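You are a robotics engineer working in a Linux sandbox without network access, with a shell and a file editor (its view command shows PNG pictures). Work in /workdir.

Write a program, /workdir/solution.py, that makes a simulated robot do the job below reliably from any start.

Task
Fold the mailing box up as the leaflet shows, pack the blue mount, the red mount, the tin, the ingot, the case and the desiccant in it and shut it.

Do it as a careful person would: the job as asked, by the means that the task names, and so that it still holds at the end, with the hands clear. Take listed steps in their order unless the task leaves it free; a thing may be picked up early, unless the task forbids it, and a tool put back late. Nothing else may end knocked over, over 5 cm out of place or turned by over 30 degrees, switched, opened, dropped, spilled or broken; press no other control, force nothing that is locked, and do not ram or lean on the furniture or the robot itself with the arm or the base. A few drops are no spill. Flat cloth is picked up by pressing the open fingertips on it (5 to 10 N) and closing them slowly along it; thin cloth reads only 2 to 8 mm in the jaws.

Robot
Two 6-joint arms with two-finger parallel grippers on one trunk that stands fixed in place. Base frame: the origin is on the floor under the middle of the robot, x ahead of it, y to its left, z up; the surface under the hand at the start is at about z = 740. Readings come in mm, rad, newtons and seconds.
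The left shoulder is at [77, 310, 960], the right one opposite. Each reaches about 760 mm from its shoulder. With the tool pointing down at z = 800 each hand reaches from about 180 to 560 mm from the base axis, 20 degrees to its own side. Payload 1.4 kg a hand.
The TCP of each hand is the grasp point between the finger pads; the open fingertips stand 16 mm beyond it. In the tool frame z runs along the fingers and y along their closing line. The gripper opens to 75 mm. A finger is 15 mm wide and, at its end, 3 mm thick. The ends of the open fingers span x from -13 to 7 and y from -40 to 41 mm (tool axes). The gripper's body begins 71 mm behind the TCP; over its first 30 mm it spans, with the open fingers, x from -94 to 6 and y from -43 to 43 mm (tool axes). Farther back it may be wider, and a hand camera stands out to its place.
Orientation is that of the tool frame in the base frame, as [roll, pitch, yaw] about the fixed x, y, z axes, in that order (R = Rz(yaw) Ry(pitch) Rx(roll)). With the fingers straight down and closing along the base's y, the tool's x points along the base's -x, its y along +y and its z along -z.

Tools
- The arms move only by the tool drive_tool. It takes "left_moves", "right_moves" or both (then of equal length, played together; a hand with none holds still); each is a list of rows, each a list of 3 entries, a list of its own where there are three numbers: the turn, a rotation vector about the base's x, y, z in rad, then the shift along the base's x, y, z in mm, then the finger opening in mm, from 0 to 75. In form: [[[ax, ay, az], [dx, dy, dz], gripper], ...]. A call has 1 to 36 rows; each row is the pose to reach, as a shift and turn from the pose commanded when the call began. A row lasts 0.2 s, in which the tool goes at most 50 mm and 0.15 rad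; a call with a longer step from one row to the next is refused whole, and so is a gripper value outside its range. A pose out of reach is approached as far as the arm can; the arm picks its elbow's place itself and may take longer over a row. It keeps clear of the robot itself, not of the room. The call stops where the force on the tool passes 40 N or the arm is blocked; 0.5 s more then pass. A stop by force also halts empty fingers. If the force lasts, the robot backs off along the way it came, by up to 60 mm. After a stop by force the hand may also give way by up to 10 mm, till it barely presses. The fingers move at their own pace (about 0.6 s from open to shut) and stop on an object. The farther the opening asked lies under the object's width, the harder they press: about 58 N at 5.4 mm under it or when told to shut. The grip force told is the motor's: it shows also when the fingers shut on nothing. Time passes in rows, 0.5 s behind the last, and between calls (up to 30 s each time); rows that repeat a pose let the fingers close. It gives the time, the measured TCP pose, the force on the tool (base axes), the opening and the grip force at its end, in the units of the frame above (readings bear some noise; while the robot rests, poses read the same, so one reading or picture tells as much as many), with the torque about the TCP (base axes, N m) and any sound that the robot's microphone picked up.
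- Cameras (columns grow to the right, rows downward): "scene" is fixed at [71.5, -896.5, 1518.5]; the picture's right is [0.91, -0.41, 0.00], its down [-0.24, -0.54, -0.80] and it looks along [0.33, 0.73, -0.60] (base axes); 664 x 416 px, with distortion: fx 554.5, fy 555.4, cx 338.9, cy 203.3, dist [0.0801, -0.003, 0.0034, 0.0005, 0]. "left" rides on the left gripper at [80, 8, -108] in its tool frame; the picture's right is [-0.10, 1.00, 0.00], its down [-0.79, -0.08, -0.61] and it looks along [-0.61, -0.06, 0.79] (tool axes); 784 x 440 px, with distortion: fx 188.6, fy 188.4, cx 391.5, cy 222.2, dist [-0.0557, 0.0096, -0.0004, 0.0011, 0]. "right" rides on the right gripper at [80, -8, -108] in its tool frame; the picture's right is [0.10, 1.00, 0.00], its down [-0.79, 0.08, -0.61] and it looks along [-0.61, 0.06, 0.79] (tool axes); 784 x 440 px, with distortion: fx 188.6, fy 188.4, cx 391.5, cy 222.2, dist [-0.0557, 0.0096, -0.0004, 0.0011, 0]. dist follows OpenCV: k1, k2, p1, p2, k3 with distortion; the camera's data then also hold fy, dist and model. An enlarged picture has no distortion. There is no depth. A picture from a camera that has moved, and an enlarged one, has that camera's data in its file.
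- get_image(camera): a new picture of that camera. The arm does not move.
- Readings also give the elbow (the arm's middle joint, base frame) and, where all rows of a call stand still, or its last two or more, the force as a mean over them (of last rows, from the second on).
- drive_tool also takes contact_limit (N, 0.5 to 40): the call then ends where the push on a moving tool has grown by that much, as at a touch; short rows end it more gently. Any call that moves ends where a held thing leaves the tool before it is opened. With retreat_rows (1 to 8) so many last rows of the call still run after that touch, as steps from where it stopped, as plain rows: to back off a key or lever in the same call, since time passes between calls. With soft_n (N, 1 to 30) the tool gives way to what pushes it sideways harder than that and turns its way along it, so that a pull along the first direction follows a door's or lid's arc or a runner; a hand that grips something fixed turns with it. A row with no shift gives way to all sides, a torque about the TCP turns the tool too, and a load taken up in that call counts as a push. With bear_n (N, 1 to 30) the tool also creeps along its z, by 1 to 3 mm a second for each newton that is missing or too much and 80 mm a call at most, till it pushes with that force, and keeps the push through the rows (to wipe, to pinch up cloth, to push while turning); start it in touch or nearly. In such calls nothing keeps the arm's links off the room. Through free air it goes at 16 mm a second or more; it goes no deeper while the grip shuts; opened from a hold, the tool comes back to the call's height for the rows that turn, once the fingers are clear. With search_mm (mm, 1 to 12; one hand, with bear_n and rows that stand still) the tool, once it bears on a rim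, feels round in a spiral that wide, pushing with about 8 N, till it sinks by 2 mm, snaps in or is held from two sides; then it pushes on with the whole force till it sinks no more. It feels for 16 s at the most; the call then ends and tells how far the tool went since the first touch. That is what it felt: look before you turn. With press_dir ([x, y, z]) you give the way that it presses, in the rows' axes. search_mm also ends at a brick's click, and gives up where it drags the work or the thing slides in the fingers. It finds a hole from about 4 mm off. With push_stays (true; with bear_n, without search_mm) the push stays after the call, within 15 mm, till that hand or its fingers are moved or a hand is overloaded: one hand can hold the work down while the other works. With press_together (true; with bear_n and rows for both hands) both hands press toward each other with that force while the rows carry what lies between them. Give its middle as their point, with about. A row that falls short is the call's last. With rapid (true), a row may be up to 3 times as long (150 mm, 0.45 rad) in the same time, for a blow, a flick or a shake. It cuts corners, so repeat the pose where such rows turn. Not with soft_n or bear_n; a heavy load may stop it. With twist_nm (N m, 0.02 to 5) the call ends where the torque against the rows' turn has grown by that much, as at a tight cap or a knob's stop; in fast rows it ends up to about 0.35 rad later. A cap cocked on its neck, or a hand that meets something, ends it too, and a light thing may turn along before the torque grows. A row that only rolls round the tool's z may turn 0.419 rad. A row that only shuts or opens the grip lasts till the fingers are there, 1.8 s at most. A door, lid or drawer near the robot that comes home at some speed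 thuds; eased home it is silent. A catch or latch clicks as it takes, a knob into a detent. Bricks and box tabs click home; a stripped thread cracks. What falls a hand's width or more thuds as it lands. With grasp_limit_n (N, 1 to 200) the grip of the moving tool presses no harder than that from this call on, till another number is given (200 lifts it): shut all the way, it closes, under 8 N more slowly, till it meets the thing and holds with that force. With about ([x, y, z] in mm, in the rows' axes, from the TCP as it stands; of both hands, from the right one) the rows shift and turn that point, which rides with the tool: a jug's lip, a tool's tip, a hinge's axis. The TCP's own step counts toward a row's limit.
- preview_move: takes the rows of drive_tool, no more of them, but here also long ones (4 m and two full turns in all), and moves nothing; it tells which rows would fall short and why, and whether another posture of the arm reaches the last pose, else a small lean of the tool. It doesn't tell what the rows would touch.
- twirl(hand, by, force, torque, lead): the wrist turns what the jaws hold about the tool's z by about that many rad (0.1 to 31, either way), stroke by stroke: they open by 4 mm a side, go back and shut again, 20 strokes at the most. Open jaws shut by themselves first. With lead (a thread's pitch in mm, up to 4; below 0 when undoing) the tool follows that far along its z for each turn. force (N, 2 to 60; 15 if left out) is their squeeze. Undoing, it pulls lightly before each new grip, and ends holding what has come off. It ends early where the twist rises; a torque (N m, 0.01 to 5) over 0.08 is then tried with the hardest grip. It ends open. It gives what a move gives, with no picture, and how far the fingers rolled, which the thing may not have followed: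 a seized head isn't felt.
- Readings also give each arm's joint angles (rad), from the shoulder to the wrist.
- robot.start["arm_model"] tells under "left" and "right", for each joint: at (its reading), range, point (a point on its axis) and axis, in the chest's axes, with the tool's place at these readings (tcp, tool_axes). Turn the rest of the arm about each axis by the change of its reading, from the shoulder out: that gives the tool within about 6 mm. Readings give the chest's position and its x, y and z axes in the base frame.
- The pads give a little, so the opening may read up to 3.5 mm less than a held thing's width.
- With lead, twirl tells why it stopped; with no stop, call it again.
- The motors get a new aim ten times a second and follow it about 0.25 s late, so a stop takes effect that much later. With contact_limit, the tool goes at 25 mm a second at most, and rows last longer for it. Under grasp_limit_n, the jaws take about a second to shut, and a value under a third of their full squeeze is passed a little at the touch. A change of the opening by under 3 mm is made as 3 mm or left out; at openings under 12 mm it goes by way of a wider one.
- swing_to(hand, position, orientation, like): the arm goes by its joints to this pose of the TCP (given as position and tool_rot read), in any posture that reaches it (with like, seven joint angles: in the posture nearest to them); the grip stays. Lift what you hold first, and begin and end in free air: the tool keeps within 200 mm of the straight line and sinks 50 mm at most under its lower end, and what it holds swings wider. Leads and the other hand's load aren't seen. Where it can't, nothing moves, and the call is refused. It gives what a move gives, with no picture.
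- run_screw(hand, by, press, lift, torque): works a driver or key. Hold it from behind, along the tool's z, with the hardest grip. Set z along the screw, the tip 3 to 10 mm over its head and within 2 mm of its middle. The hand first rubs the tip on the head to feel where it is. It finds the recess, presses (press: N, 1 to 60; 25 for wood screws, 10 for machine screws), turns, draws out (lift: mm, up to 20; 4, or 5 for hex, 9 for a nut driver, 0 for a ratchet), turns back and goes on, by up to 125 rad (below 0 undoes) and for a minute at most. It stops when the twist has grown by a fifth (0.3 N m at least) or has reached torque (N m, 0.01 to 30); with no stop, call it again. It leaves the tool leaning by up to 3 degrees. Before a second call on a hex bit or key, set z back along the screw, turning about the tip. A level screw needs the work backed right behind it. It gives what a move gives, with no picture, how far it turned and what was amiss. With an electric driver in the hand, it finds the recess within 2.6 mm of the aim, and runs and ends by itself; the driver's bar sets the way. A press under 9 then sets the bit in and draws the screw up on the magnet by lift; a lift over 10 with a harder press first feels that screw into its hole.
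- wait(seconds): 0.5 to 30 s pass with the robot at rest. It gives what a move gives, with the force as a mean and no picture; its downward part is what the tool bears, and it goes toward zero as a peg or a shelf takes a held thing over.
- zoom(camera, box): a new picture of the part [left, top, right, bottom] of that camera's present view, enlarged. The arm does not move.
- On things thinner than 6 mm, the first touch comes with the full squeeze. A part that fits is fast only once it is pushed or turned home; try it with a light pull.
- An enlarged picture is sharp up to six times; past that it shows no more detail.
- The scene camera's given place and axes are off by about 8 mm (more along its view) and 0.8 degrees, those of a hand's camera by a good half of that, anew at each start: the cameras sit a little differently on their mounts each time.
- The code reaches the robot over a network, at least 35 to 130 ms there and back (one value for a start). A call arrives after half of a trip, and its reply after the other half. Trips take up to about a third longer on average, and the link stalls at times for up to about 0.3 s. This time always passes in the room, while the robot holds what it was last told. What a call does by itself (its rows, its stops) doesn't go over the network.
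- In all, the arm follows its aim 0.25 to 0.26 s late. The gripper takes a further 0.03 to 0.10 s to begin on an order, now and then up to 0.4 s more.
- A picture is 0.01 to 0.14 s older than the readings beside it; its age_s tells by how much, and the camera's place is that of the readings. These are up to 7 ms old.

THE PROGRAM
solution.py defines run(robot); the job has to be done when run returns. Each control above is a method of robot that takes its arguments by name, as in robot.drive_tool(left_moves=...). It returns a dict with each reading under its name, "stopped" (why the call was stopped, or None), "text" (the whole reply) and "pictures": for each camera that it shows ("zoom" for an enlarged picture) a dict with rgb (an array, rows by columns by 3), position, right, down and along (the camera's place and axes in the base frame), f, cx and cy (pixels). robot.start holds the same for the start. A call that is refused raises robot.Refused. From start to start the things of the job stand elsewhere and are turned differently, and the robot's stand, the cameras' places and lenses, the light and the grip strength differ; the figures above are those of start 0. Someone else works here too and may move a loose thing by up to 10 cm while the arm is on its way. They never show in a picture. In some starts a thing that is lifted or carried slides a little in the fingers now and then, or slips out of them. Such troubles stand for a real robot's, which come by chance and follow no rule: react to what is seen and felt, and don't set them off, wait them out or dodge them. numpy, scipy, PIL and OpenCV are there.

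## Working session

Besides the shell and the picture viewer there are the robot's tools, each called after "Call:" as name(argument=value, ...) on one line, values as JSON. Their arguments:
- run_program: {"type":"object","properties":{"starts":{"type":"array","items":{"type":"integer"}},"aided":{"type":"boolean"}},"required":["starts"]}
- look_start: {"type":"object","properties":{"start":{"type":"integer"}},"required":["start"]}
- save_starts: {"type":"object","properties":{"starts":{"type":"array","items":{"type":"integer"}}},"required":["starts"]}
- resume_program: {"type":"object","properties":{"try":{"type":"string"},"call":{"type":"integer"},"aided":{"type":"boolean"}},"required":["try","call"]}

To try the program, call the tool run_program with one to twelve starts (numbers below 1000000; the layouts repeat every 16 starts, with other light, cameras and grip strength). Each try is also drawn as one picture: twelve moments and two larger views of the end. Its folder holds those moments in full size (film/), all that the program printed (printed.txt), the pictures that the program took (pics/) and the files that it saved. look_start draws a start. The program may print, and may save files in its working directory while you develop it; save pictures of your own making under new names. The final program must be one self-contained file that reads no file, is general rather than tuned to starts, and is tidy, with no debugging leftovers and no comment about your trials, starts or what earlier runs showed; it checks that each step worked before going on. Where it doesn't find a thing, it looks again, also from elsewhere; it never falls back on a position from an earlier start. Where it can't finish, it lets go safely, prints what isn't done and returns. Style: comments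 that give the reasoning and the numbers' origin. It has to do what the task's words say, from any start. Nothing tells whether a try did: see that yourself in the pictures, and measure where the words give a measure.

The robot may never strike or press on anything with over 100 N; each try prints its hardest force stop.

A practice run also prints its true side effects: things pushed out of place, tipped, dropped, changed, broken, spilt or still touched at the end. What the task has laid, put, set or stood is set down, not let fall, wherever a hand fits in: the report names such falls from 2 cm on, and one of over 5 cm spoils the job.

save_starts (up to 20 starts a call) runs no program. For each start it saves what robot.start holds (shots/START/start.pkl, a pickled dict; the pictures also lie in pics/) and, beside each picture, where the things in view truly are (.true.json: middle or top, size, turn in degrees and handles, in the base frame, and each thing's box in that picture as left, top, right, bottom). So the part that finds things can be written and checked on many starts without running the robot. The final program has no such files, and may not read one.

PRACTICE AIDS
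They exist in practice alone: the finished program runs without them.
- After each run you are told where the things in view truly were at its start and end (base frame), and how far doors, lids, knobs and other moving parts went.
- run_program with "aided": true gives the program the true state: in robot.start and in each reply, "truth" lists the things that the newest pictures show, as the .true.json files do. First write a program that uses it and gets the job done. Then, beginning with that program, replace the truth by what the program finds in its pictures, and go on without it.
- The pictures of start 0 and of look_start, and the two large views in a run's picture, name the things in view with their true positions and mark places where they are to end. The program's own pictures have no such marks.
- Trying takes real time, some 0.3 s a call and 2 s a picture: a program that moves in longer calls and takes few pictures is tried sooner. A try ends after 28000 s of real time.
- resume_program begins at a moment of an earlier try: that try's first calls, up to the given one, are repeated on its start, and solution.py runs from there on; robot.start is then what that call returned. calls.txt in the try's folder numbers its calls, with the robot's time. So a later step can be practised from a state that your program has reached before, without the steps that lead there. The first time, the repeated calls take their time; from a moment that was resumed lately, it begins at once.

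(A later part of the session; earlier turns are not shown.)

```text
truly, at the end (base frame, mm): mailing box inside top [397.0, 51.0, 743.0], turned 2.0 degrees; mailing box wall top middle [400.0, -34.0, 790.0], turned to 80.7 degrees (shut 90.0, open 0.0); mailing box front wall middle [400.0, -37.0, 766.0], turned to 89.5 degrees (shut 90.0, open 0.0); mailing box inner wall middle [400.0, -30.0, 767.0], turned to 98.3 degrees (shut 90.0, open 0.0); mailing box back wall middle [395.0, 137.0, 766.0], turned to 87.5 degrees (shut 90.0, open 0.0); mailing box left side middle [301.0, 47.0, 766.0], turned to 89.8 degrees (shut 90.0, open 0.0); mailing box left lid wing middle [305.0, 52.0, 768.0], turned to 87.8 degrees (shut 90.0, open 0.0); mailing box lid middle [397.0, 57.0, 787.0], turned to 94.2 degrees (shut 90.0, open 0.0); mailing box right side middle [494.0, 52.0, 766.0], turned to 89.5 degrees (shut 90.0, open 0.0)
truly, parts that move: mailing box left side turns from 90 (shut) to 0 (open) degrees: 0 at the start, -0.1 to 144.5 on the way, 89.8 at the end; mailing box left front ear turns from 90 (shut) to 0 (open) degrees: -0 at the start, -18.8 to 146 on the way, 89.6 at the end; mailing box left back ear turns from 90 (shut) to 0 (open) degrees: 0 at the start, -19.2 to 143.1 on the way, 89.4 at the end; mailing box front wall turns from 90 (shut) to 0 (open) degrees: -0 at the start, -0.7 to 91 on the way, 89.5 at the end; mailing box wall top turns from 90 (shut) to 0 (open) degrees: -0 at the start, -0.1 to 98.1 on the way, 80.7 at the end; mailing box back wall turns from 90 (shut) to 0 (open) degrees: -0 at the start, -2 to 90.5 on the way, 87.5 at the end; mailing box inner wall turns from 90 (shut) to 0 (open) degrees: -0 at the start, -0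 to 108.8 on the way, 98.3 at the end; mailing box left lid wing turns from 90 (shut) to 0 (open) degrees: 0 at the start, 0 to 150.8 on the way, 87.8 at the end
The box is folded, packed and shut.

start 2004: the program ran to its end; ended at 1460 s after 834 calls; force stops 0; side effects: none; picture: runs/111_start2004/film.png
truly, at the start (base frame, mm): mailing box middle [419.0, 184.0, 741.0], turned -2.0 degrees; blue mount middle [461.0, -146.0, 749.0], turned 166.0 degrees; mailing box inside top [419.0, 186.0, 743.0], turned -2.0 degrees; red mount middle [288.0, -197.0, 749.0], turned -21.0 degrees; tin middle [325.0, -74.0, 750.0], turned -45.0 degrees; ingot middle [354.0, -286.0, 748.0], turned 109.0 degrees; case middle [405.0, -58.0, 749.0], turned 0.0 degrees; desiccant middle [558.0, -107.0, 751.0], turned -88.0 degrees; mailing box left front ear middle [295.0, 76.0, 741.0], turned to -0.0 degrees (shut 90.0, open 0.0); mailing box left side middle [299.0, 189.0, 741.0], turned to 0.0 degrees (shut 90.0, open 0.0); mailing box wall top middle [415.0, 46.0, 741.0], turned to -0.0 degrees (shut 90.0, open 0.0); mailing box inner wall middle [414.0, 20.0, 741.0], turned to 0.0 degrees (shut 90.0, open 0.0); mailing box front wall middle [415.0, 74.0, 741.0], turned to -0.0 degrees (shut 90.0, open 0.0); mailing box left back ear middle [303.0, 299.0, 741.0], turned to 0.0 degrees (shut 90.0, open 0.0); mailing box right front ear middle [536.0, 68.0, 741.0], turned to -0.0 degrees (shut 90.0, open 0.0); mailing box back wall middle [423.0, 295.0, 741.0], turned to -0.0 degrees (shut 90.0, open 0.0)
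truly, at the end (base frame, mm): mailing box inside top [406.0, 57.0, 743.0], turned 2.0 degrees; mailing box wall top middle [408.0, -28.0, 790.0], turned to 80.4 degrees (shut 90.0, open 0.0); mailing box front wall middle [409.0, -32.0, 766.0], turned to 89.5 degrees (shut 90.0, open 0.0); mailing box inner wall middle [408.0, -25.0, 767.0], turned to 98.6 degrees (shut 90.0, open 0.0); mailing box back wall middle [403.0, 142.0, 766.0], turned to 88.1 degrees (shut 90.0, open 0.0); mailing box left side middle [310.0, 52.0, 766.0], turned to 90.2 degrees (shut 90.0, open 0.0); mailing box left lid wing middle [313.0, 56.0, 768.0], turned to 88.3 degrees (shut 90.0, open 0.0); mailing box lid middle [406.0, 62.0, 787.0], turned to 93.6 degrees (shut 90.0, open 0.0); mailing box right side middle [503.0, 58.0, 766.0], turned to 89.4 degrees (shut 90.0, open 0.0)
truly, parts that move: mailing box left front ear turns from 90 (shut) to 0 (open) degrees: -0 at the start, -21 to 145.7 on the way, 89.6 at the end; mailing box left side turns from 90 (shut) to 0 (open) degrees: 0 at the start, 0 to 145.3 on the way, 90.2 at the end; mailing box wall top turns from 90 (shut) to 0 (open) degrees: -0 at the start, -0.1 to 97.5 on the way, 80.4 at the end; mailing box inner wall turns from 90 (shut) to 0 (open) degrees: 0 at the start, 0 to 109 on the way, 98.6 at the end; mailing box front wall turns from 90 (shut) to 0 (open) degrees: -0 at the start, -0.9 to 91 on the way, 89.5 at the end; mailing box left back ear turns from 90 (shut) to 0 (open) degrees: 0 at the start, -21.3 to 144.2 on the way, 89.5 at the end; mailing box right front ear turns from 90 (shut) to 0 (open) degrees: -0 at the start, -25.5 to 144.9 on the way, 89.6 at the end; mailing box back wall turns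 from 90 (shut) to 0 (open) degrees: -0 at the start, -1.9 to 90.5 on the way, 88.1 at the end
The box is folded, packed and shut.

start 2005: the program ran to its end; ended at 1581 s after 864 calls; force stops 0; side effects: none; picture: runs/111_start2005/film.png
truly, at the start (base frame, mm): mailing box middle [380.0, 240.0, 741.0], turned 16.0 degrees; blue mount middle [249.0, -110.0, 749.0], turned -25.0 degrees; mailing box inside top [380.0, 241.0, 743.0], turned 16.0 degrees; red mount middle [432.0, -36.0, 749.0], turned -152.0 degrees; tin middle [564.0, -172.0, 750.0], turned -179.0 degrees; ingot middle [459.0, -114.0, 748.0], turned -18.0 degrees; case middle [341.0, -162.0, 749.0], turned 111.0 degrees; desiccant middle [568.0, 26.0, 751.0], turned 45.0 degrees; mailing box left front ear middle [296.0, 98.0, 741.0], turned to -0.0 degrees (shut 90.0, open 0.0); mailing box left side middle [264.0, 206.0, 741.0], turned to 0.0 degrees (shut 90.0, open 0.0); mailing box front wall middle [411.0, 133.0, 741.0], turned to -0.0 degrees (shut 90.0, open 0.0); mailing box wall top middle [419.0, 107.0, 741.0], turned to -0.0 degrees (shut 90.0, open 0.0); mailing box inner wall middle [426.0, 81.0, 741.0], turned to 0.0 degrees (shut 90.0, open 0.0); mailing box left back ear middle [234.0, 312.0, 741.0], turned to 0.0 degrees (shut 90.0, open 0.0); mailing box back wall middle [349.0, 346.0, 741.0], turned to -0.0 degrees (shut 90.0, open 0.0); mailing box right front ear middle [527.0, 165.0, 741.0], turned to -0.0 degrees (shut 90.0, open 0.0)
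truly, at the end (base frame, mm): mailing box inside top [397.0, 51.0, 743.0], turned 1.0 degrees; mailing box wall top middle [399.0, -34.0, 790.0], turned to 80.4 degrees (shut 90.0, open 0.0); mailing box front wall middle [399.0, -38.0, 766.0], turned to 89.5 degrees (shut 90.0, open 0.0); mailing box inner wall middle [399.0, -30.0, 767.0], turned to 98.7 degrees (shut 90.0, open 0.0); mailing box back wall middle [395.0, 137.0, 766.0], turned to 87.5 degrees (shut 90.0, open 0.0); mailing box left side middle [301.0, 47.0, 766.0], turned to 90.5 degrees (shut 90.0, open 0.0); mailing box left lid wing middle [304.0, 51.0, 768.0], turned to 88.7 degrees (shut 90.0, open 0.0); mailing box lid middle [397.0, 56.0, 787.0], turned to 94.2 degrees (shut 90.0, open 0.0); leaflet middle [721.0, 319.0, 873.0], turned -74.0 degrees; mailing box right side middle [494.0, 52.0, 766.0], turned to 89.5 degrees (shut 90.0, open 0.0)
truly, parts that move: mailing box left front ear turns from 90 (shut) to 0 (open) degrees: -0 at the start, -20.7 to 146.6 on the way, 89.6 at the end; mailing box left side turns from 90 (shut) to 0 (open) degrees: 0 at the start, 0 to 145.2 on the way, 90.5 at the end; mailing box front wall turns from 90 (shut) to 0 (open) degrees: -0 at the start, -0.9 to 91 on the way, 89.5 at the end; mailing box wall top turns from 90 (shut) to 0 (open) degrees: -0 at the start, -0.1 to 97.4 on the way, 80.4 at the end; mailing box inner wall turns from 90 (shut) to 0 (open) degrees: 0 at the start, 0 to 108.5 on the way, 98.7 at the end; mailing box left back ear turns from 90 (shut) to 0 (open) degrees: 0 at the start, -21.1 to 143.7 on the way, 89.4 at the end; mailing box back wall turns from 90 (shut) to 0 (open) degrees: -0 at the start, -1.9 to 90.5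 on the way, 87.5 at the end; mailing box right front ear turns from 90 (shut) to 0 (open) degrees: -0 at the start, -25.6 to 145.3 on the way, 89.6 at the end
The box is folded, packed and shut.

start 2006: the program ran to its end; ended at 1631 s after 915 calls; force stops 1, the hardest at 40 N; side effects: none; picture: runs/111_start2006/film.png
truly, at the start (base frame, mm): mailing box middle [342.0, 243.0, 741.0], turned -33.0 degrees; blue mount middle [241.0, -19.0, 749.0], turned -110.0 degrees; mailing box inside top [342.0, 244.0, 743.0], turned -33.0 degrees; red mount middle [312.0, -42.0, 749.0], turned 84.0 degrees; tin middle [237.0, -99.0, 750.0], turned 5.0 degrees; ingot middle [394.0, 32.0, 748.0], turned 66.0 degrees; case middle [579.0, -141.0, 749.0], turned 2.0 degrees; desiccant middle [353.0, -104.0, 751.0], turned 85.0 degrees; mailing box front wall middle [281.0, 150.0, 741.0], turned to -0.0 degrees (shut 90.0, open 0.0); mailing box right side middle [443.0, 177.0, 741.0], turned to 0.0 degrees (shut 90.0, open 0.0); mailing box wall top middle [266.0, 127.0, 741.0], turned to -0.0 degrees (shut 90.0, open 0.0); mailing box right front ear middle [382.0, 83.0, 741.0], turned to 0.0 degrees (shut 90.0, open 0.0); mailing box inner wall middle [252.0, 104.0, 741.0], turned to -0.0 degrees (shut 90.0, open 0.0); mailing box back wall middle [402.0, 335.0, 741.0], turned to 0.0 degrees (shut 90.0, open 0.0); mailing box left side middle [240.0, 308.0, 741.0], turned to -0.0 degrees (shut 90.0, open 0.0); mailing box left front ear middle [179.0, 214.0, 741.0], turned to -0.0 degrees (shut 90.0, open 0.0)
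truly, at the end (base frame, mm): mailing box wall top middle [407.0, -33.0, 790.0], turned to 81.0 degrees (shut 90.0, open 0.0); mailing box front wall middle [407.0, -36.0, 766.0], turned to 89.5 degrees (shut 90.0, open 0.0); mailing box inner wall middle [407.0, -29.0, 767.0], turned to 98.0 degrees (shut 90.0, open 0.0); mailing box back wall middle [405.0, 139.0, 766.0], turned to 87.5 degrees (shut 90.0, open 0.0); leaflet middle [709.0, 405.0, 873.0], turned -98.0 degrees; mailing box left side middle [309.0, 50.0, 766.0], turned to 89.4 degrees (shut 90.0, open 0.0); mailing box left lid wing middle [313.0, 54.0, 769.0], turned to 88.1 degrees (shut 90.0, open 0.0); mailing box lid middle [406.0, 58.0, 788.0], turned to 93.9 degrees (shut 90.0, open 0.0); mailing box right side middle [503.0, 52.0, 766.0], turned to 89.4 degrees (shut 90.0, open 0.0)
truly, parts that move: mailing box front wall turns from 90 (shut) to 0 (open) degrees: -0 at the start, -0.4 to 91 on the way, 89.5 at the end; mailing box right side turns from 90 (shut) to 0 (open) degrees: 0 at the start, 0 to 146.5 on the way, 89.4 at the end; mailing box wall top turns from 90 (shut) to 0 (open) degrees: -0 at the start, -0.1 to 98 on the way, 81 at the end; mailing box right front ear turns from 90 (shut) to 0 (open) degrees: 0 at the start, -24.3 to 146.4 on the way, 89.6 at the end; mailing box inner wall turns from 90 (shut) to 0 (open) degrees: -0 at the start, -0 to 109.4 on the way, 98 at the end; mailing box back wall turns from 90 (shut) to 0 (open) degrees: 0 at the start, -1.9 to 90.5 on the way, 87.5 at the end; mailing box left side turns from 90 (shut) to 0 (open) degrees: -0 at the start, -0 to 144.6 on the way, 89.4 at the end; mailing box left front ear turns from 90 (shut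) to 0 (open) degrees: -0 at the start, -19 to 145.5 on the way, 89.6 at the end
The box is folded, packed and shut.

start 2007: the program ran to its end; ended at 1487 s after 850 calls; force stops 0; side effects: none; picture: runs/111_start2007/film.png
truly, at the start (base frame, mm): mailing box middle [468.0, 93.0, 741.0], turned -3.0 degrees; blue mount middle [373.0, -186.0, 749.0], turned -61.0 degrees; mailing box inside top [468.0, 94.0, 743.0], turned -3.0 degrees; red mount middle [502.0, -272.0, 749.0], turned -158.0 degrees; tin middle [481.0, -377.0, 750.0], turned 49.0 degrees; ingot middle [696.0, -197.0, 748.0], turned -62.0 degrees; case middle [607.0, -236.0, 749.0], turned 175.0 degrees; desiccant middle [401.0, -302.0, 751.0], turned 25.0 degrees; mailing box left front ear middle [342.0, -13.0, 741.0], turned to -0.0 degrees (shut 90.0, open 0.0); mailing box left side middle [348.0, 99.0, 741.0], turned to 0.0 degrees (shut 90.0, open 0.0); mailing box left back ear middle [354.0, 209.0, 741.0], turned to 0.0 degrees (shut 90.0, open 0.0); mailing box front wall middle [463.0, -18.0, 741.0], turned to -0.0 degrees (shut 90.0, open 0.0); mailing box wall top middle [461.0, -45.0, 741.0], turned to -0.0 degrees (shut 90.0, open 0.0); mailing box inner wall middle [460.0, -72.0, 741.0], turned to 0.0 degrees (shut 90.0, open 0.0); mailing box back wall middle [474.0, 203.0, 741.0], turned to -0.0 degrees (shut 90.0, open 0.0); mailing box left lid wing middle [369.0, 317.0, 741.0], turned to 0.0 degrees (shut 90.0, open 0.0)
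truly, at the end (base frame, mm): mailing box wall top middle [398.0, -31.0, 790.0], turned to 81.5 degrees (shut 90.0, open 0.0); mailing box front wall middle [398.0, -34.0, 766.0], turned to 89.5 degrees (shut 90.0, open 0.0); mailing box back wall middle [393.0, 140.0, 766.0], turned to 87.5 degrees (shut 90.0, open 0.0); mailing box left side middle [299.0, 50.0, 766.0], turned to 90.0 degrees (shut 90.0, open 0.0); mailing box left lid wing middle [303.0, 55.0, 769.0], turned to 87.9 degrees (shut 90.0, open 0.0); mailing box lid middle [395.0, 60.0, 787.0], turned to 94.1 degrees (shut 90.0, open 0.0); mailing box right side middle [492.0, 55.0, 766.0], turned to 89.5 degrees (shut 90.0, open 0.0)
truly, parts that move: mailing box left front ear turns from 90 (shut) to 0 (open) degrees: -0 at the start, -22.4 to 145.5 on the way, 89.6 at the end; mailing box left side turns from 90 (shut) to 0 (open) degrees: 0 at the start, -0.1 to 145.8 on the way, 90 at the end; mailing box left back ear turns from 90 (shut) to 0 (open) degrees: 0 at the start, -22.8 to 143 on the way, 89.4 at the end; mailing box front wall turns from 90 (shut) to 0 (open) degrees: -0 at the start, -0.5 to 90.9 on the way, 89.5 at the end; mailing box wall top turns from 90 (shut) to 0 (open) degrees: -0 at the start, -0.1 to 98 on the way, 81.5 at the end; mailing box inner wall turns from 90 (shut) to 0 (open) degrees: 0 at the start, 0 to 105.1 on the way, 97.6 at the end; mailing box back wall turns from 90 (shut) to 0 (open) degrees: -0 at the start, -2 to 90.5 on the way, 87.5 at the end; mailing box left lid wing turns from 90 (shut) to 0 (open) degrees: 0 at the start, 0 to 151.5 on the way, 87.9 at the end
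The box is folded, packed and shut.

start 2008: the program ran to its end; ended at 1569 s after 903 calls; force stops 1, the hardest at 40 N; side effects: none; picture: runs/111_start2008/film.png
truly, at the start (base frame, mm): mailing box middle [442.0, 260.0, 741.0], turned 6.0 degrees; blue mount middle [461.0, -214.0, 749.0], turned -122.0 degrees; mailing box inside top [442.0, 261.0, 743.0], turned 6.0 degrees; red mount middle [297.0, -22.0, 749.0], turned 44.0 degrees; tin middle [362.0, -301.0, 750.0], turned 99.0 degrees; ingot middle [477.0, 10.0, 748.0], turned -9.0 degrees; case middle [476.0, -122.0, 749.0], turned 105.0 degrees; desiccant middle [613.0, -97.0, 751.0], turned -170.0 degrees; mailing box left front ear middle [334.0, 135.0, 741.0], turned to -0.0 degrees (shut 90.0, open 0.0); mailing box left side middle [322.0, 247.0, 741.0], turned to 0.0 degrees (shut 90.0, open 0.0); mailing box front wall middle [453.0, 149.0, 741.0], turned to -0.0 degrees (shut 90.0, open 0.0); mailing box wall top middle [456.0, 122.0, 741.0], turned to -0.0 degrees (shut 90.0, open 0.0); mailing box inner wall middle [459.0, 95.0, 741.0], turned to 0.0 degrees (shut 90.0, open 0.0); mailing box left back ear middle [311.0, 357.0, 741.0], turned to 0.0 degrees (shut 90.0, open 0.0); mailing box back wall middle [431.0, 370.0, 741.0], turned to -0.0 degrees (shut 90.0, open 0.0); mailing box right front ear middle [573.0, 160.0, 741.0], turned to -0.0 degrees (shut 90.0, open 0.0)
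truly, at the end (base frame, mm): mailing box inside top [421.0, 45.0, 743.0], turned 0.0 degrees; mailing box wall top middle [421.0, -40.0, 790.0], turned to 81.0 degrees (shut 90.0, open 0.0); mailing box front wall middle [421.0, -44.0, 766.0], turned to 89.5 degrees (shut 90.0, open 0.0); mailing box lid flap middle [421.0, -32.0, 765.0], turned to 85.4 degrees (shut 90.0, open 0.0); mailing box back wall middle [420.0, 131.0, 766.0], turned to 87.5 degrees (shut 90.0, open 0.0); mailing box left side middle [324.0, 43.0, 766.0], turned to 90.0 degrees (shut 90.0, open 0.0); mailing box lid middle [420.0, 50.0, 787.0], turned to 94.3 degrees (shut 90.0, open 0.0); mailing box left lid wing middle [328.0, 47.0, 768.0], turned to 87.8 degrees (shut 90.0, open 0.0); mailing box right side middle [517.0, 44.0, 766.0], turned to 89.5 degrees (shut 90.0, open 0.0)
truly, parts that move: mailing box left front ear turns from 90 (shut) to 0 (open) degrees: -0 at the start, -22.1 to 145.7 on the way, 89.6 at the end; mailing box left side turns from 90 (shut) to 0 (open) degrees: 0 at the start, 0 to 145.7 on the way, 90 at the end; mailing box front wall turns from 90 (shut) to 0 (open) degrees: -0 at the start, -1.3 to 90.7 on the way, 89.5 at the end; mailing box wall top turns from 90 (shut) to 0 (open) degrees: -0 at the start, -0.1 to 98.1 on the way, 81 at the end; mailing box inner wall turns from 90 (shut) to 0 (open) degrees: 0 at the start, 0 to 106.3 on the way, 98 at the end; mailing box left back ear turns from 90 (shut) to 0 (open) degrees: 0 at the start, -22.4 to 144.5 on the way, 89.4 at the end; mailing box back wall turns from 90 (shut) to 0 (open) degrees: -0 at the start, -1.9 to 90.5 on the way, 87.5 at the end; mailing box right front ear turns from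 90 (shut) to 0 (open) degrees: -0 at the start, -26.6 to 146.7 on the way, 89.6 at the end
The box is folded, packed and shut.

start 2009: the program ran to its end; ended at 1591 s after 891 calls; force stops 0; side effects: none; picture: runs/111_start2009/film.png
truly, at the start (base frame, mm): mailing box middle [374.0, 107.0, 741.0], turned 7.0 degrees; blue mount middle [214.0, -106.0, 749.0], turned -132.0 degrees; mailing box inside top [374.0, 108.0, 743.0], turned 7.0 degrees; red mount middle [280.0, -233.0, 749.0], turned -51.0 degrees; tin middle [245.0, -393.0, 750.0], turned -86.0 degrees; ingot middle [358.0, -252.0, 748.0], turned -137.0 degrees; case middle [380.0, -375.0, 749.0], turned 18.0 degrees; desiccant middle [428.0, -286.0, 751.0], turned 56.0 degrees; mailing box left front ear middle [269.0, -20.0, 741.0], turned to -0.0 degrees (shut 90.0, open 0.0); mailing box left side middle [255.0, 92.0, 741.0], turned to 0.0 degrees (shut 90.0, open 0.0); mailing box front wall middle [388.0, -3.0, 741.0], turned to -0.0 degrees (shut 90.0, open 0.0); mailing box wall top middle [391.0, -30.0, 741.0], turned to -0.0 degrees (shut 90.0, open 0.0); mailing box inner wall middle [395.0, -57.0, 741.0], turned to 0.0 degrees (shut 90.0, open 0.0); mailing box left back ear middle [241.0, 201.0, 741.0], turned to 0.0 degrees (shut 90.0, open 0.0); mailing box right front ear middle [508.0, 10.0, 741.0], turned to -0.0 degrees (shut 90.0, open 0.0); mailing box back wall middle [360.0, 217.0, 741.0], turned to -0.0 degrees (shut 90.0, open 0.0)
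truly, at the end (base frame, mm): mailing box inside top [390.0, 45.0, 743.0], turned 0.0 degrees; mailing box wall top middle [391.0, -40.0, 790.0], turned to 80.7 degrees (shut 90.0, open 0.0); mailing box front wall middle [391.0, -43.0, 766.0], turned to 89.5 degrees (shut 90.0, open 0.0); mailing box inner wall middle [391.0, -36.0, 767.0], turned to 98.3 degrees (shut 90.0, open 0.0); mailing box back wall middle [390.0, 131.0, 766.0], turned to 87.5 degrees (shut 90.0, open 0.0); mailing box left side middle [294.0, 43.0, 766.0], turned to 90.1 degrees (shut 90.0, open 0.0); mailing box left lid wing middle [298.0, 48.0, 767.0], turned to 88.9 degrees (shut 90.0, open 0.0); mailing box lid middle [390.0, 50.0, 786.0], turned to 94.8 degrees (shut 90.0, open 0.0); mailing box right side middle [487.0, 44.0, 766.0], turned to 89.6 degrees (shut 90.0, open 0.0)
truly, parts that move: mailing box left front ear turns from 90 (shut) to 0 (open) degrees: -0 at the start, -23.8 to 146.5 on the way, 89.6 at the end; mailing box left side turns from 90 (shut) to 0 (open) degrees: 0 at the start, 0 to 144.7 on the way, 90.1 at the end; mailing box front wall turns from 90 (shut) to 0 (open) degrees: -0 at the start, -0.6 to 90.9 on the way, 89.5 at the end; mailing box wall top turns from 90 (shut) to 0 (open) degrees: -0 at the start, -0.1 to 98 on the way, 80.7 at the end; mailing box inner wall turns from 90 (shut) to 0 (open) degrees: 0 at the start, 0 to 109.1 on the way, 98.3 at the end; mailing box left back ear turns from 90 (shut) to 0 (open) degrees: 0 at the start, -23.8 to 143.6 on the way, 89.4 at the end; mailing box right front ear turns from 90 (shut) to 0 (open) degrees: -0 at the start, -24.6 to 146 on the way, 89.6 at the end; mailing box back wall turns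 from 90 (shut) to 0 (open) degrees: -0 at the start, -2 to 90.5 on the way, 87.5 at the end
The box is folded, packed and shut.

start 2010: the program ran to its end; ended at 1498 s after 846 calls; force stops 0; side effects: none; picture: runs/111_start2010/film.png
truly, at the start (base frame, mm): mailing box middle [409.0, 154.0, 741.0], turned 24.0 degrees; blue mount middle [444.0, -116.0, 749.0], turned 18.0 degrees; mailing box inside top [409.0, 156.0, 743.0], turned 24.0 degrees; red mount middle [315.0, -355.0, 749.0], turned -22.0 degrees; tin middle [296.0, -197.0, 750.0], turned 80.0 degrees; ingot middle [332.0, -82.0, 748.0], turned 98.0 degrees; case middle [462.0, -216.0, 749.0], turned 92.0 degrees; desiccant middle [605.0, -147.0, 751.0], turned -162.0 degrees; mailing box left side middle [300.0, 104.0, 741.0], turned to 0.0 degrees (shut 90.0, open 0.0); mailing box left front ear middle [346.0, 2.0, 741.0], turned to -0.0 degrees (shut 90.0, open 0.0); mailing box left back ear middle [254.0, 205.0, 741.0], turned to 0.0 degrees (shut 90.0, open 0.0); mailing box front wall middle [455.0, 53.0, 741.0], turned to -0.0 degrees (shut 90.0, open 0.0); mailing box inner wall middle [478.0, 4.0, 741.0], turned to -0.0 degrees (shut 90.0, open 0.0); mailing box wall top middle [467.0, 28.0, 741.0], turned to -0.0 degrees (shut 90.0, open 0.0); mailing box back wall middle [364.0, 255.0, 741.0], turned to -0.0 degrees (shut 90.0, open 0.0); mailing box left lid wing middle [218.0, 308.0, 741.0], turned to 0.0 degrees (shut 90.0, open 0.0)
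truly, at the end (base frame, mm): mailing box inside top [418.0, 50.0, 743.0], turned 1.0 degrees; mailing box wall top middle [419.0, -36.0, 790.0], turned to 81.0 degrees (shut 90.0, open 0.0); mailing box front wall middle [419.0, -39.0, 766.0], turned to 89.5 degrees (shut 90.0, open 0.0); mailing box inner wall middle [419.0, -32.0, 767.0], turned to 98.2 degrees (shut 90.0, open 0.0); mailing box back wall middle [417.0, 136.0, 766.0], turned to 87.4 degrees (shut 90.0, open 0.0); mailing box left side middle [321.0, 47.0, 766.0], turned to 89.7 degrees (shut 90.0, open 0.0); mailing box left lid wing middle [325.0, 51.0, 768.0], turned to 87.8 degrees (shut 90.0, open 0.0); mailing box lid middle [418.0, 55.0, 787.0], turned to 94.3 degrees (shut 90.0, open 0.0); mailing box right side middle [514.0, 49.0, 766.0], turned to 89.5 degrees (shut 90.0, open 0.0)
truly, parts that move: mailing box left side turns from 90 (shut) to 0 (open) degrees: 0 at the start, 0 to 145.2 on the way, 89.7 at the end; mailing box left front ear turns from 90 (shut) to 0 (open) degrees: -0 at the start, -20.7 to 146.2 on the way, 89.6 at the end; mailing box left back ear turns from 90 (shut) to 0 (open) degrees: 0 at the start, -21 to 143.6 on the way, 89.4 at the end; mailing box front wall turns from 90 (shut) to 0 (open) degrees: -0 at the start, -1.1 to 90.7 on the way, 89.5 at the end; mailing box inner wall turns from 90 (shut) to 0 (open) degrees: -0 at the start, -0 to 109.1 on the way, 98.2 at the end; mailing box wall top turns from 90 (shut) to 0 (open) degrees: -0 at the start, -0.1 to 97.5 on the way, 81 at the end; mailing box back wall turns from 90 (shut) to 0 (open) degrees: -0 at the start, -1.9 to 90.5 on the way, 87.4 at the end; mailing box left lid wing turns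 from 90 (shut) to 0 (open) degrees: 0 at the start, 0 to 151.3 on the way, 87.8 at the end
The box is folded, packed and shut.

start 2011: the program ran to its end; ended at 1507 s after 827 calls; force stops 0; side effects: none; picture: runs/111_start2011/film.png
truly, at the start (base frame, mm): mailing box middle [486.0, 104.0, 741.0], turned 12.0 degrees; blue mount middle [295.0, -130.0, 749.0], turned -10.0 degrees; mailing box inside top [486.0, 105.0, 743.0], turned 12.0 degrees; red mount middle [545.0, -189.0, 749.0], turned 103.0 degrees; tin middle [363.0, -283.0, 750.0], turned -66.0 degrees; ingot middle [513.0, -272.0, 748.0], turned -11.0 degrees; case middle [608.0, -185.0, 749.0], turned 81.0 degrees; desiccant middle [448.0, -367.0, 751.0], turned 138.0 degrees; mailing box left side middle [368.0, 78.0, 741.0], turned to 0.0 degrees (shut 90.0, open 0.0); mailing box left front ear middle [393.0, -32.0, 741.0], turned to -0.0 degrees (shut 90.0, open 0.0); mailing box left back ear middle [345.0, 185.0, 741.0], turned to 0.0 degrees (shut 90.0, open 0.0); mailing box front wall middle [510.0, -5.0, 741.0], turned to -0.0 degrees (shut 90.0, open 0.0); mailing box wall top middle [516.0, -31.0, 741.0], turned to -0.0 degrees (shut 90.0, open 0.0); mailing box back wall middle [462.0, 212.0, 741.0], turned to -0.0 degrees (shut 90.0, open 0.0); mailing box inner wall middle [522.0, -58.0, 741.0], turned to 0.0 degrees (shut 90.0, open 0.0); mailing box left lid wing middle [331.0, 294.0, 741.0], turned to 0.0 degrees (shut 90.0, open 0.0)
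truly, at the end (base frame, mm): mailing box inside top [400.0, 55.0, 743.0], turned 2.0 degrees; mailing box wall top middle [402.0, -30.0, 790.0], turned to 81.6 degrees (shut 90.0, open 0.0); mailing box front wall middle [402.0, -34.0, 766.0], turned to 89.5 degrees (shut 90.0, open 0.0); mailing box inner wall middle [402.0, -27.0, 767.0], turned to 97.4 degrees (shut 90.0, open 0.0); mailing box back wall middle [397.0, 141.0, 766.0], turned to 87.5 degrees (shut 90.0, open 0.0); mailing box left side middle [303.0, 50.0, 766.0], turned to 89.9 degrees (shut 90.0, open 0.0); mailing box left lid wing middle [307.0, 55.0, 768.0], turned to 87.9 degrees (shut 90.0, open 0.0); mailing box lid middle [400.0, 60.0, 786.0], turned to 94.7 degrees (shut 90.0, open 0.0); mailing box right side middle [496.0, 56.0, 766.0], turned to 89.6 degrees (shut 90.0, open 0.0)
truly, parts that move: mailing box left side turns from 90 (shut) to 0 (open) degrees: 0 at the start, 0 to 145.5 on the way, 89.9 at the end; mailing box left front ear turns from 90 (shut) to 0 (open) degrees: -0 at the start, -21.5 to 145.4 on the way, 89.6 at the end; mailing box left back ear turns from 90 (shut) to 0 (open) degrees: 0 at the start, -21.9 to 144.7 on the way, 89.4 at the end; mailing box front wall turns from 90 (shut) to 0 (open) degrees: -0 at the start, -0.6 to 90.9 on the way, 89.5 at the end; mailing box wall top turns from 90 (shut) to 0 (open) degrees: -0 at the start, -0.1 to 97.4 on the way, 81.6 at the end; mailing box back wall turns from 90 (shut) to 0 (open) degrees: -0 at the start, -2 to 90.5 on the way, 87.5 at the end; mailing box inner wall turns from 90 (shut) to 0 (open) degrees: 0 at the start, 0 to 109.4 on the way, 97.4 at the end; mailing box left lid wing turns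 from 90 (shut) to 0 (open) degrees: 0 at the start, 0 to 151.3 on the way, 87.9 at the end
The box is folded, packed and shut.
```

```bash
cd /workdir && cp solution.py tmp/solution_111.py && for s in 2002 2006 2008; do grep -niE "stop|force" runs/111_start$s/calls.txt | head -5 | cut -c1-250; done; head -5 runs/111_start2002/calls.txt | cut -c1-250
```

```text
1 1.4 s drive_tool
2 2.9 s drive_tool
3 4.0 s wait
4 4.1 s get_image
5 9.0 s drive_tool
```

View /workdir/runs/111_start2008/film.png

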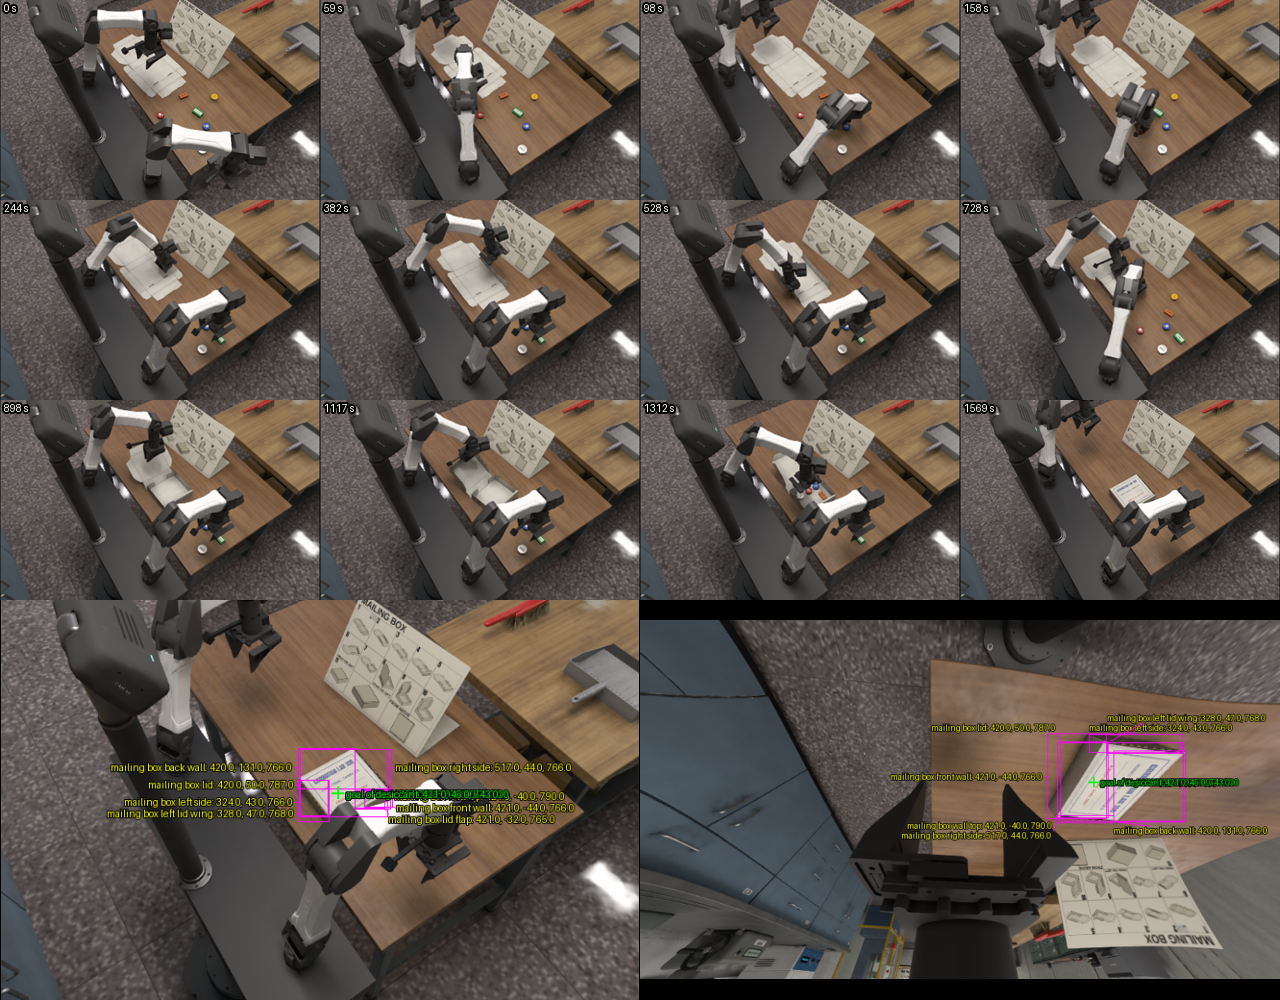

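Call:
run_program(starts=[2012,2013,2014,2015,3008,3009,3010,3011,3020,3021,3022,3023])

```text
start 2012: the program ran to its end; ended at 1469 s after 843 calls; force stops 0; side effects: none; picture: runs/112_start2012/film.png
truly, at the start (base frame, mm): mailing box middle [432.0, 135.0, 741.0], turned 17.0 degrees; blue mount middle [581.0, -169.0, 749.0], turned 29.0 degrees; mailing box inside top [431.0, 137.0, 743.0], turned 17.0 degrees; red mount middle [322.0, -202.0, 749.0], turned 149.0 degrees; tin middle [419.0, -319.0, 750.0], turned -147.0 degrees; ingot middle [485.0, -208.0, 748.0], turned 170.0 degrees; case middle [534.0, -319.0, 749.0], turned 172.0 degrees; desiccant middle [457.0, -111.0, 751.0], turned -152.0 degrees; mailing box left side middle [316.0, 101.0, 741.0], turned to 0.0 degrees (shut 90.0, open 0.0); mailing box left front ear middle [348.0, -7.0, 741.0], turned to -0.0 degrees (shut 90.0, open 0.0); mailing box left back ear middle [285.0, 207.0, 741.0], turned to 0.0 degrees (shut 90.0, open 0.0); mailing box front wall middle [463.0, 29.0, 741.0], turned to -0.0 degrees (shut 90.0, open 0.0); mailing box wall top middle [471.0, 3.0, 741.0], turned to -0.0 degrees (shut 90.0, open 0.0); mailing box inner wall middle [479.0, -23.0, 741.0], turned to 0.0 degrees (shut 90.0, open 0.0); mailing box back wall middle [400.0, 242.0, 741.0], turned to -0.0 degrees (shut 90.0, open 0.0); mailing box left lid wing middle [263.0, 314.0, 741.0], turned to 0.0 degrees (shut 90.0, open 0.0)
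truly, at the end (base frame, mm): mailing box inside top [418.0, 53.0, 743.0], turned 1.0 degrees; mailing box wall top middle [419.0, -33.0, 790.0], turned to 80.9 degrees (shut 90.0, open 0.0); mailing box front wall middle [419.0, -36.0, 766.0], turned to 89.5 degrees (shut 90.0, open 0.0); mailing box inner wall middle [419.0, -29.0, 767.0], turned to 98.3 degrees (shut 90.0, open 0.0); mailing box back wall middle [416.0, 139.0, 766.0], turned to 87.5 degrees (shut 90.0, open 0.0); mailing box left side middle [321.0, 49.0, 766.0], turned to 90.0 degrees (shut 90.0, open 0.0); mailing box left lid wing middle [325.0, 53.0, 768.0], turned to 88.1 degrees (shut 90.0, open 0.0); mailing box lid middle [417.0, 58.0, 787.0], turned to 94.3 degrees (shut 90.0, open 0.0); mailing box right side middle [514.0, 53.0, 766.0], turned to 89.5 degrees (shut 90.0, open 0.0)
truly, parts that move: mailing box left side turns from 90 (shut) to 0 (open) degrees: 0 at the start, 0 to 145.1 on the way, 90 at the end; mailing box left front ear turns from 90 (shut) to 0 (open) degrees: -0 at the start, -20.4 to 145.5 on the way, 89.6 at the end; mailing box left back ear turns from 90 (shut) to 0 (open) degrees: 0 at the start, -20.8 to 144 on the way, 89.4 at the end; mailing box front wall turns from 90 (shut) to 0 (open) degrees: -0 at the start, -1.3 to 91.2 on the way, 89.5 at the end; mailing box wall top turns from 90 (shut) to 0 (open) degrees: -0 at the start, -0.1 to 97.8 on the way, 80.9 at the end; mailing box inner wall turns from 90 (shut) to 0 (open) degrees: 0 at the start, 0 to 109.9 on the way, 98.3 at the end; mailing box back wall turns from 90 (shut) to 0 (open) degrees: -0 at the start, -2 to 90.5 on the way, 87.5 at the end; mailing box left lid wing turns from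 90 (shut) to 0 (open) degrees: 0 at the start, 0 to 151 on the way, 88.1 at the end
The box is folded, packed and shut.

start 2013: the program ran to its end; ended at 1520 s after 874 calls; force stops 2, the hardest at 40 N; side effects: none; picture: runs/112_start2013/film.png
truly, at the start (base frame, mm): mailing box middle [478.0, 179.0, 741.0], turned 16.0 degrees; blue mount middle [655.0, -156.0, 749.0], turned -60.0 degrees; mailing box inside top [477.0, 181.0, 743.0], turned 16.0 degrees; red mount middle [410.0, -144.0, 749.0], turned 35.0 degrees; tin middle [513.0, -129.0, 750.0], turned 108.0 degrees; ingot middle [414.0, -56.0, 748.0], turned 98.0 degrees; case middle [416.0, -244.0, 749.0], turned -131.0 degrees; desiccant middle [560.0, -54.0, 751.0], turned -179.0 degrees; mailing box left side middle [362.0, 145.0, 741.0], turned to 0.0 degrees (shut 90.0, open 0.0); mailing box left front ear middle [394.0, 37.0, 741.0], turned to -0.0 degrees (shut 90.0, open 0.0); mailing box left back ear middle [331.0, 251.0, 741.0], turned to 0.0 degrees (shut 90.0, open 0.0); mailing box front wall middle [509.0, 73.0, 741.0], turned to -0.0 degrees (shut 90.0, open 0.0); mailing box wall top middle [517.0, 47.0, 741.0], turned to -0.0 degrees (shut 90.0, open 0.0); mailing box inner wall middle [524.0, 21.0, 741.0], turned to 0.0 degrees (shut 90.0, open 0.0); mailing box back wall middle [446.0, 286.0, 741.0], turned to -0.0 degrees (shut 90.0, open 0.0); mailing box left lid wing middle [310.0, 359.0, 741.0], turned to 0.0 degrees (shut 90.0, open 0.0)
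truly, at the end (base frame, mm): mailing box wall top middle [411.0, -41.0, 790.0], turned to 80.9 degrees (shut 90.0, open 0.0); mailing box front wall middle [411.0, -45.0, 766.0], turned to 89.5 degrees (shut 90.0, open 0.0); mailing box inner wall middle [411.0, -38.0, 767.0], turned to 98.1 degrees (shut 90.0, open 0.0); mailing box back wall middle [410.0, 130.0, 766.0], turned to 87.5 degrees (shut 90.0, open 0.0); mailing box left side middle [314.0, 42.0, 766.0], turned to 89.5 degrees (shut 90.0, open 0.0); mailing box left lid wing middle [318.0, 46.0, 768.0], turned to 87.9 degrees (shut 90.0, open 0.0); mailing box lid middle [410.0, 49.0, 787.0], turned to 94.1 degrees (shut 90.0, open 0.0); mailing box right side middle [507.0, 43.0, 766.0], turned to 89.5 degrees (shut 90.0, open 0.0)
truly, parts that move: mailing box left side turns from 90 (shut) to 0 (open) degrees: 0 at the start, -0.1 to 145.4 on the way, 89.5 at the end; mailing box left front ear turns from 90 (shut) to 0 (open) degrees: -0 at the start, -21.3 to 145.3 on the way, 89.6 at the end; mailing box left back ear turns from 90 (shut) to 0 (open) degrees: 0 at the start, -21.6 to 144 on the way, 89.4 at the end; mailing box front wall turns from 90 (shut) to 0 (open) degrees: -0 at the start, -0.5 to 90.7 on the way, 89.5 at the end; mailing box wall top turns from 90 (shut) to 0 (open) degrees: -0 at the start, -0.1 to 97.9 on the way, 80.9 at the end; mailing box inner wall turns from 90 (shut) to 0 (open) degrees: 0 at the start, 0 to 108.8 on the way, 98.1 at the end; mailing box back wall turns from 90 (shut) to 0 (open) degrees: -0 at the start, -2 to 90.5 on the way, 87.5 at the end; mailing box left lid wing turns from 90 (shut) to 0 (open) degrees: 0 at the start, 0 to 150.8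 on the way, 87.9 at the end
The box is folded, packed and shut.

start 2014: the program ran to its end; ended at 1558 s after 857 calls; force stops 0; side effects: none; picture: runs/112_start2014/film.png
truly, at the start (base frame, mm): mailing box middle [496.0, 235.0, 741.0], turned -31.0 degrees; blue mount middle [510.0, -25.0, 749.0], turned -134.0 degrees; mailing box inside top [496.0, 236.0, 743.0], turned -31.0 degrees; red mount middle [560.0, -333.0, 749.0], turned 117.0 degrees; tin middle [453.0, -270.0, 750.0], turned -53.0 degrees; ingot middle [656.0, -184.0, 748.0], turned 14.0 degrees; case middle [621.0, -110.0, 749.0], turned 127.0 degrees; desiccant middle [366.0, -188.0, 751.0], turned 14.0 degrees; mailing box inner wall middle [412.0, 93.0, 741.0], turned to 0.0 degrees (shut 90.0, open 0.0); mailing box wall top middle [425.0, 116.0, 741.0], turned to -0.0 degrees (shut 90.0, open 0.0); mailing box left front ear middle [335.0, 199.0, 741.0], turned to -0.0 degrees (shut 90.0, open 0.0); mailing box front wall middle [439.0, 139.0, 741.0], turned to -0.0 degrees (shut 90.0, open 0.0); mailing box right front ear middle [542.0, 77.0, 741.0], turned to -0.0 degrees (shut 90.0, open 0.0); mailing box left side middle [392.0, 296.0, 741.0], turned to 0.0 degrees (shut 90.0, open 0.0); mailing box right side middle [600.0, 173.0, 741.0], turned to 0.0 degrees (shut 90.0, open 0.0); mailing box left back ear middle [448.0, 391.0, 741.0], turned to 0.0 degrees (shut 90.0, open 0.0)
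truly, at the end (base frame, mm): mailing box inside top [402.0, 44.0, 743.0], turned 1.0 degrees; mailing box wall top middle [403.0, -41.0, 790.0], turned to 81.0 degrees (shut 90.0, open 0.0); mailing box front wall middle [403.0, -44.0, 766.0], turned to 89.5 degrees (shut 90.0, open 0.0); mailing box inner wall middle [403.0, -37.0, 767.0], turned to 98.2 degrees (shut 90.0, open 0.0); mailing box back wall middle [400.0, 130.0, 766.0], turned to 87.5 degrees (shut 90.0, open 0.0); mailing box left side middle [305.0, 41.0, 766.0], turned to 89.8 degrees (shut 90.0, open 0.0); mailing box left lid wing middle [309.0, 46.0, 768.0], turned to 88.3 degrees (shut 90.0, open 0.0); mailing box lid middle [402.0, 50.0, 787.0], turned to 94.3 degrees (shut 90.0, open 0.0); mailing box right side middle [499.0, 44.0, 766.0], turned to 89.5 degrees (shut 90.0, open 0.0)
truly, parts that move: mailing box inner wall turns from 90 (shut) to 0 (open) degrees: 0 at the start, 0 to 109.7 on the way, 98.2 at the end; mailing box wall top turns from 90 (shut) to 0 (open) degrees: -0 at the start, -0.2 to 97.8 on the way, 81 at the end; mailing box left front ear turns from 90 (shut) to 0 (open) degrees: -0 at the start, -21.2 to 145.9 on the way, 89.6 at the end; mailing box front wall turns from 90 (shut) to 0 (open) degrees: -0 at the start, -1.5 to 91 on the way, 89.5 at the end; mailing box right front ear turns from 90 (shut) to 0 (open) degrees: -0 at the start, -25.1 to 146.2 on the way, 89.6 at the end; mailing box left side turns from 90 (shut) to 0 (open) degrees: 0 at the start, -0.1 to 145.4 on the way, 89.8 at the end; mailing box right side turns from 90 (shut) to 0 (open) degrees: 0 at the start, 0 to 146.8 on the way, 89.5 at the end; mailing box left back ear turns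 from 90 (shut) to 0 (open) degrees: 0 at the start, -21.5 to 143.7 on the way, 89.4 at the end
The box is folded, packed and shut.

start 2015: the program ran to its end; ended at 1513 s after 877 calls; force stops 0; side effects: none; picture: runs/112_start2015/film.png
truly, at the start (base frame, mm): mailing box middle [448.0, 135.0, 741.0], turned -10.0 degrees; blue mount middle [648.0, -8.0, 749.0], turned -154.0 degrees; mailing box inside top [449.0, 137.0, 743.0], turned -10.0 degrees; red mount middle [436.0, -128.0, 749.0], turned 71.0 degrees; tin middle [666.0, -188.0, 750.0], turned 111.0 degrees; ingot middle [323.0, -84.0, 748.0], turned 136.0 degrees; case middle [514.0, -100.0, 749.0], turned 23.0 degrees; desiccant middle [395.0, -225.0, 751.0], turned -125.0 degrees; mailing box left front ear middle [311.0, 44.0, 741.0], turned to -0.0 degrees (shut 90.0, open 0.0); mailing box left side middle [329.0, 155.0, 741.0], turned to 0.0 degrees (shut 90.0, open 0.0); mailing box inner wall middle [421.0, -28.0, 741.0], turned to 0.0 degrees (shut 90.0, open 0.0); mailing box front wall middle [430.0, 26.0, 741.0], turned to -0.0 degrees (shut 90.0, open 0.0); mailing box wall top middle [425.0, -1.0, 741.0], turned to -0.0 degrees (shut 90.0, open 0.0); mailing box left back ear middle [348.0, 264.0, 741.0], turned to 0.0 degrees (shut 90.0, open 0.0); mailing box back wall middle [467.0, 244.0, 741.0], turned to -0.0 degrees (shut 90.0, open 0.0); mailing box right front ear middle [548.0, 4.0, 741.0], turned to -0.0 degrees (shut 90.0, open 0.0)
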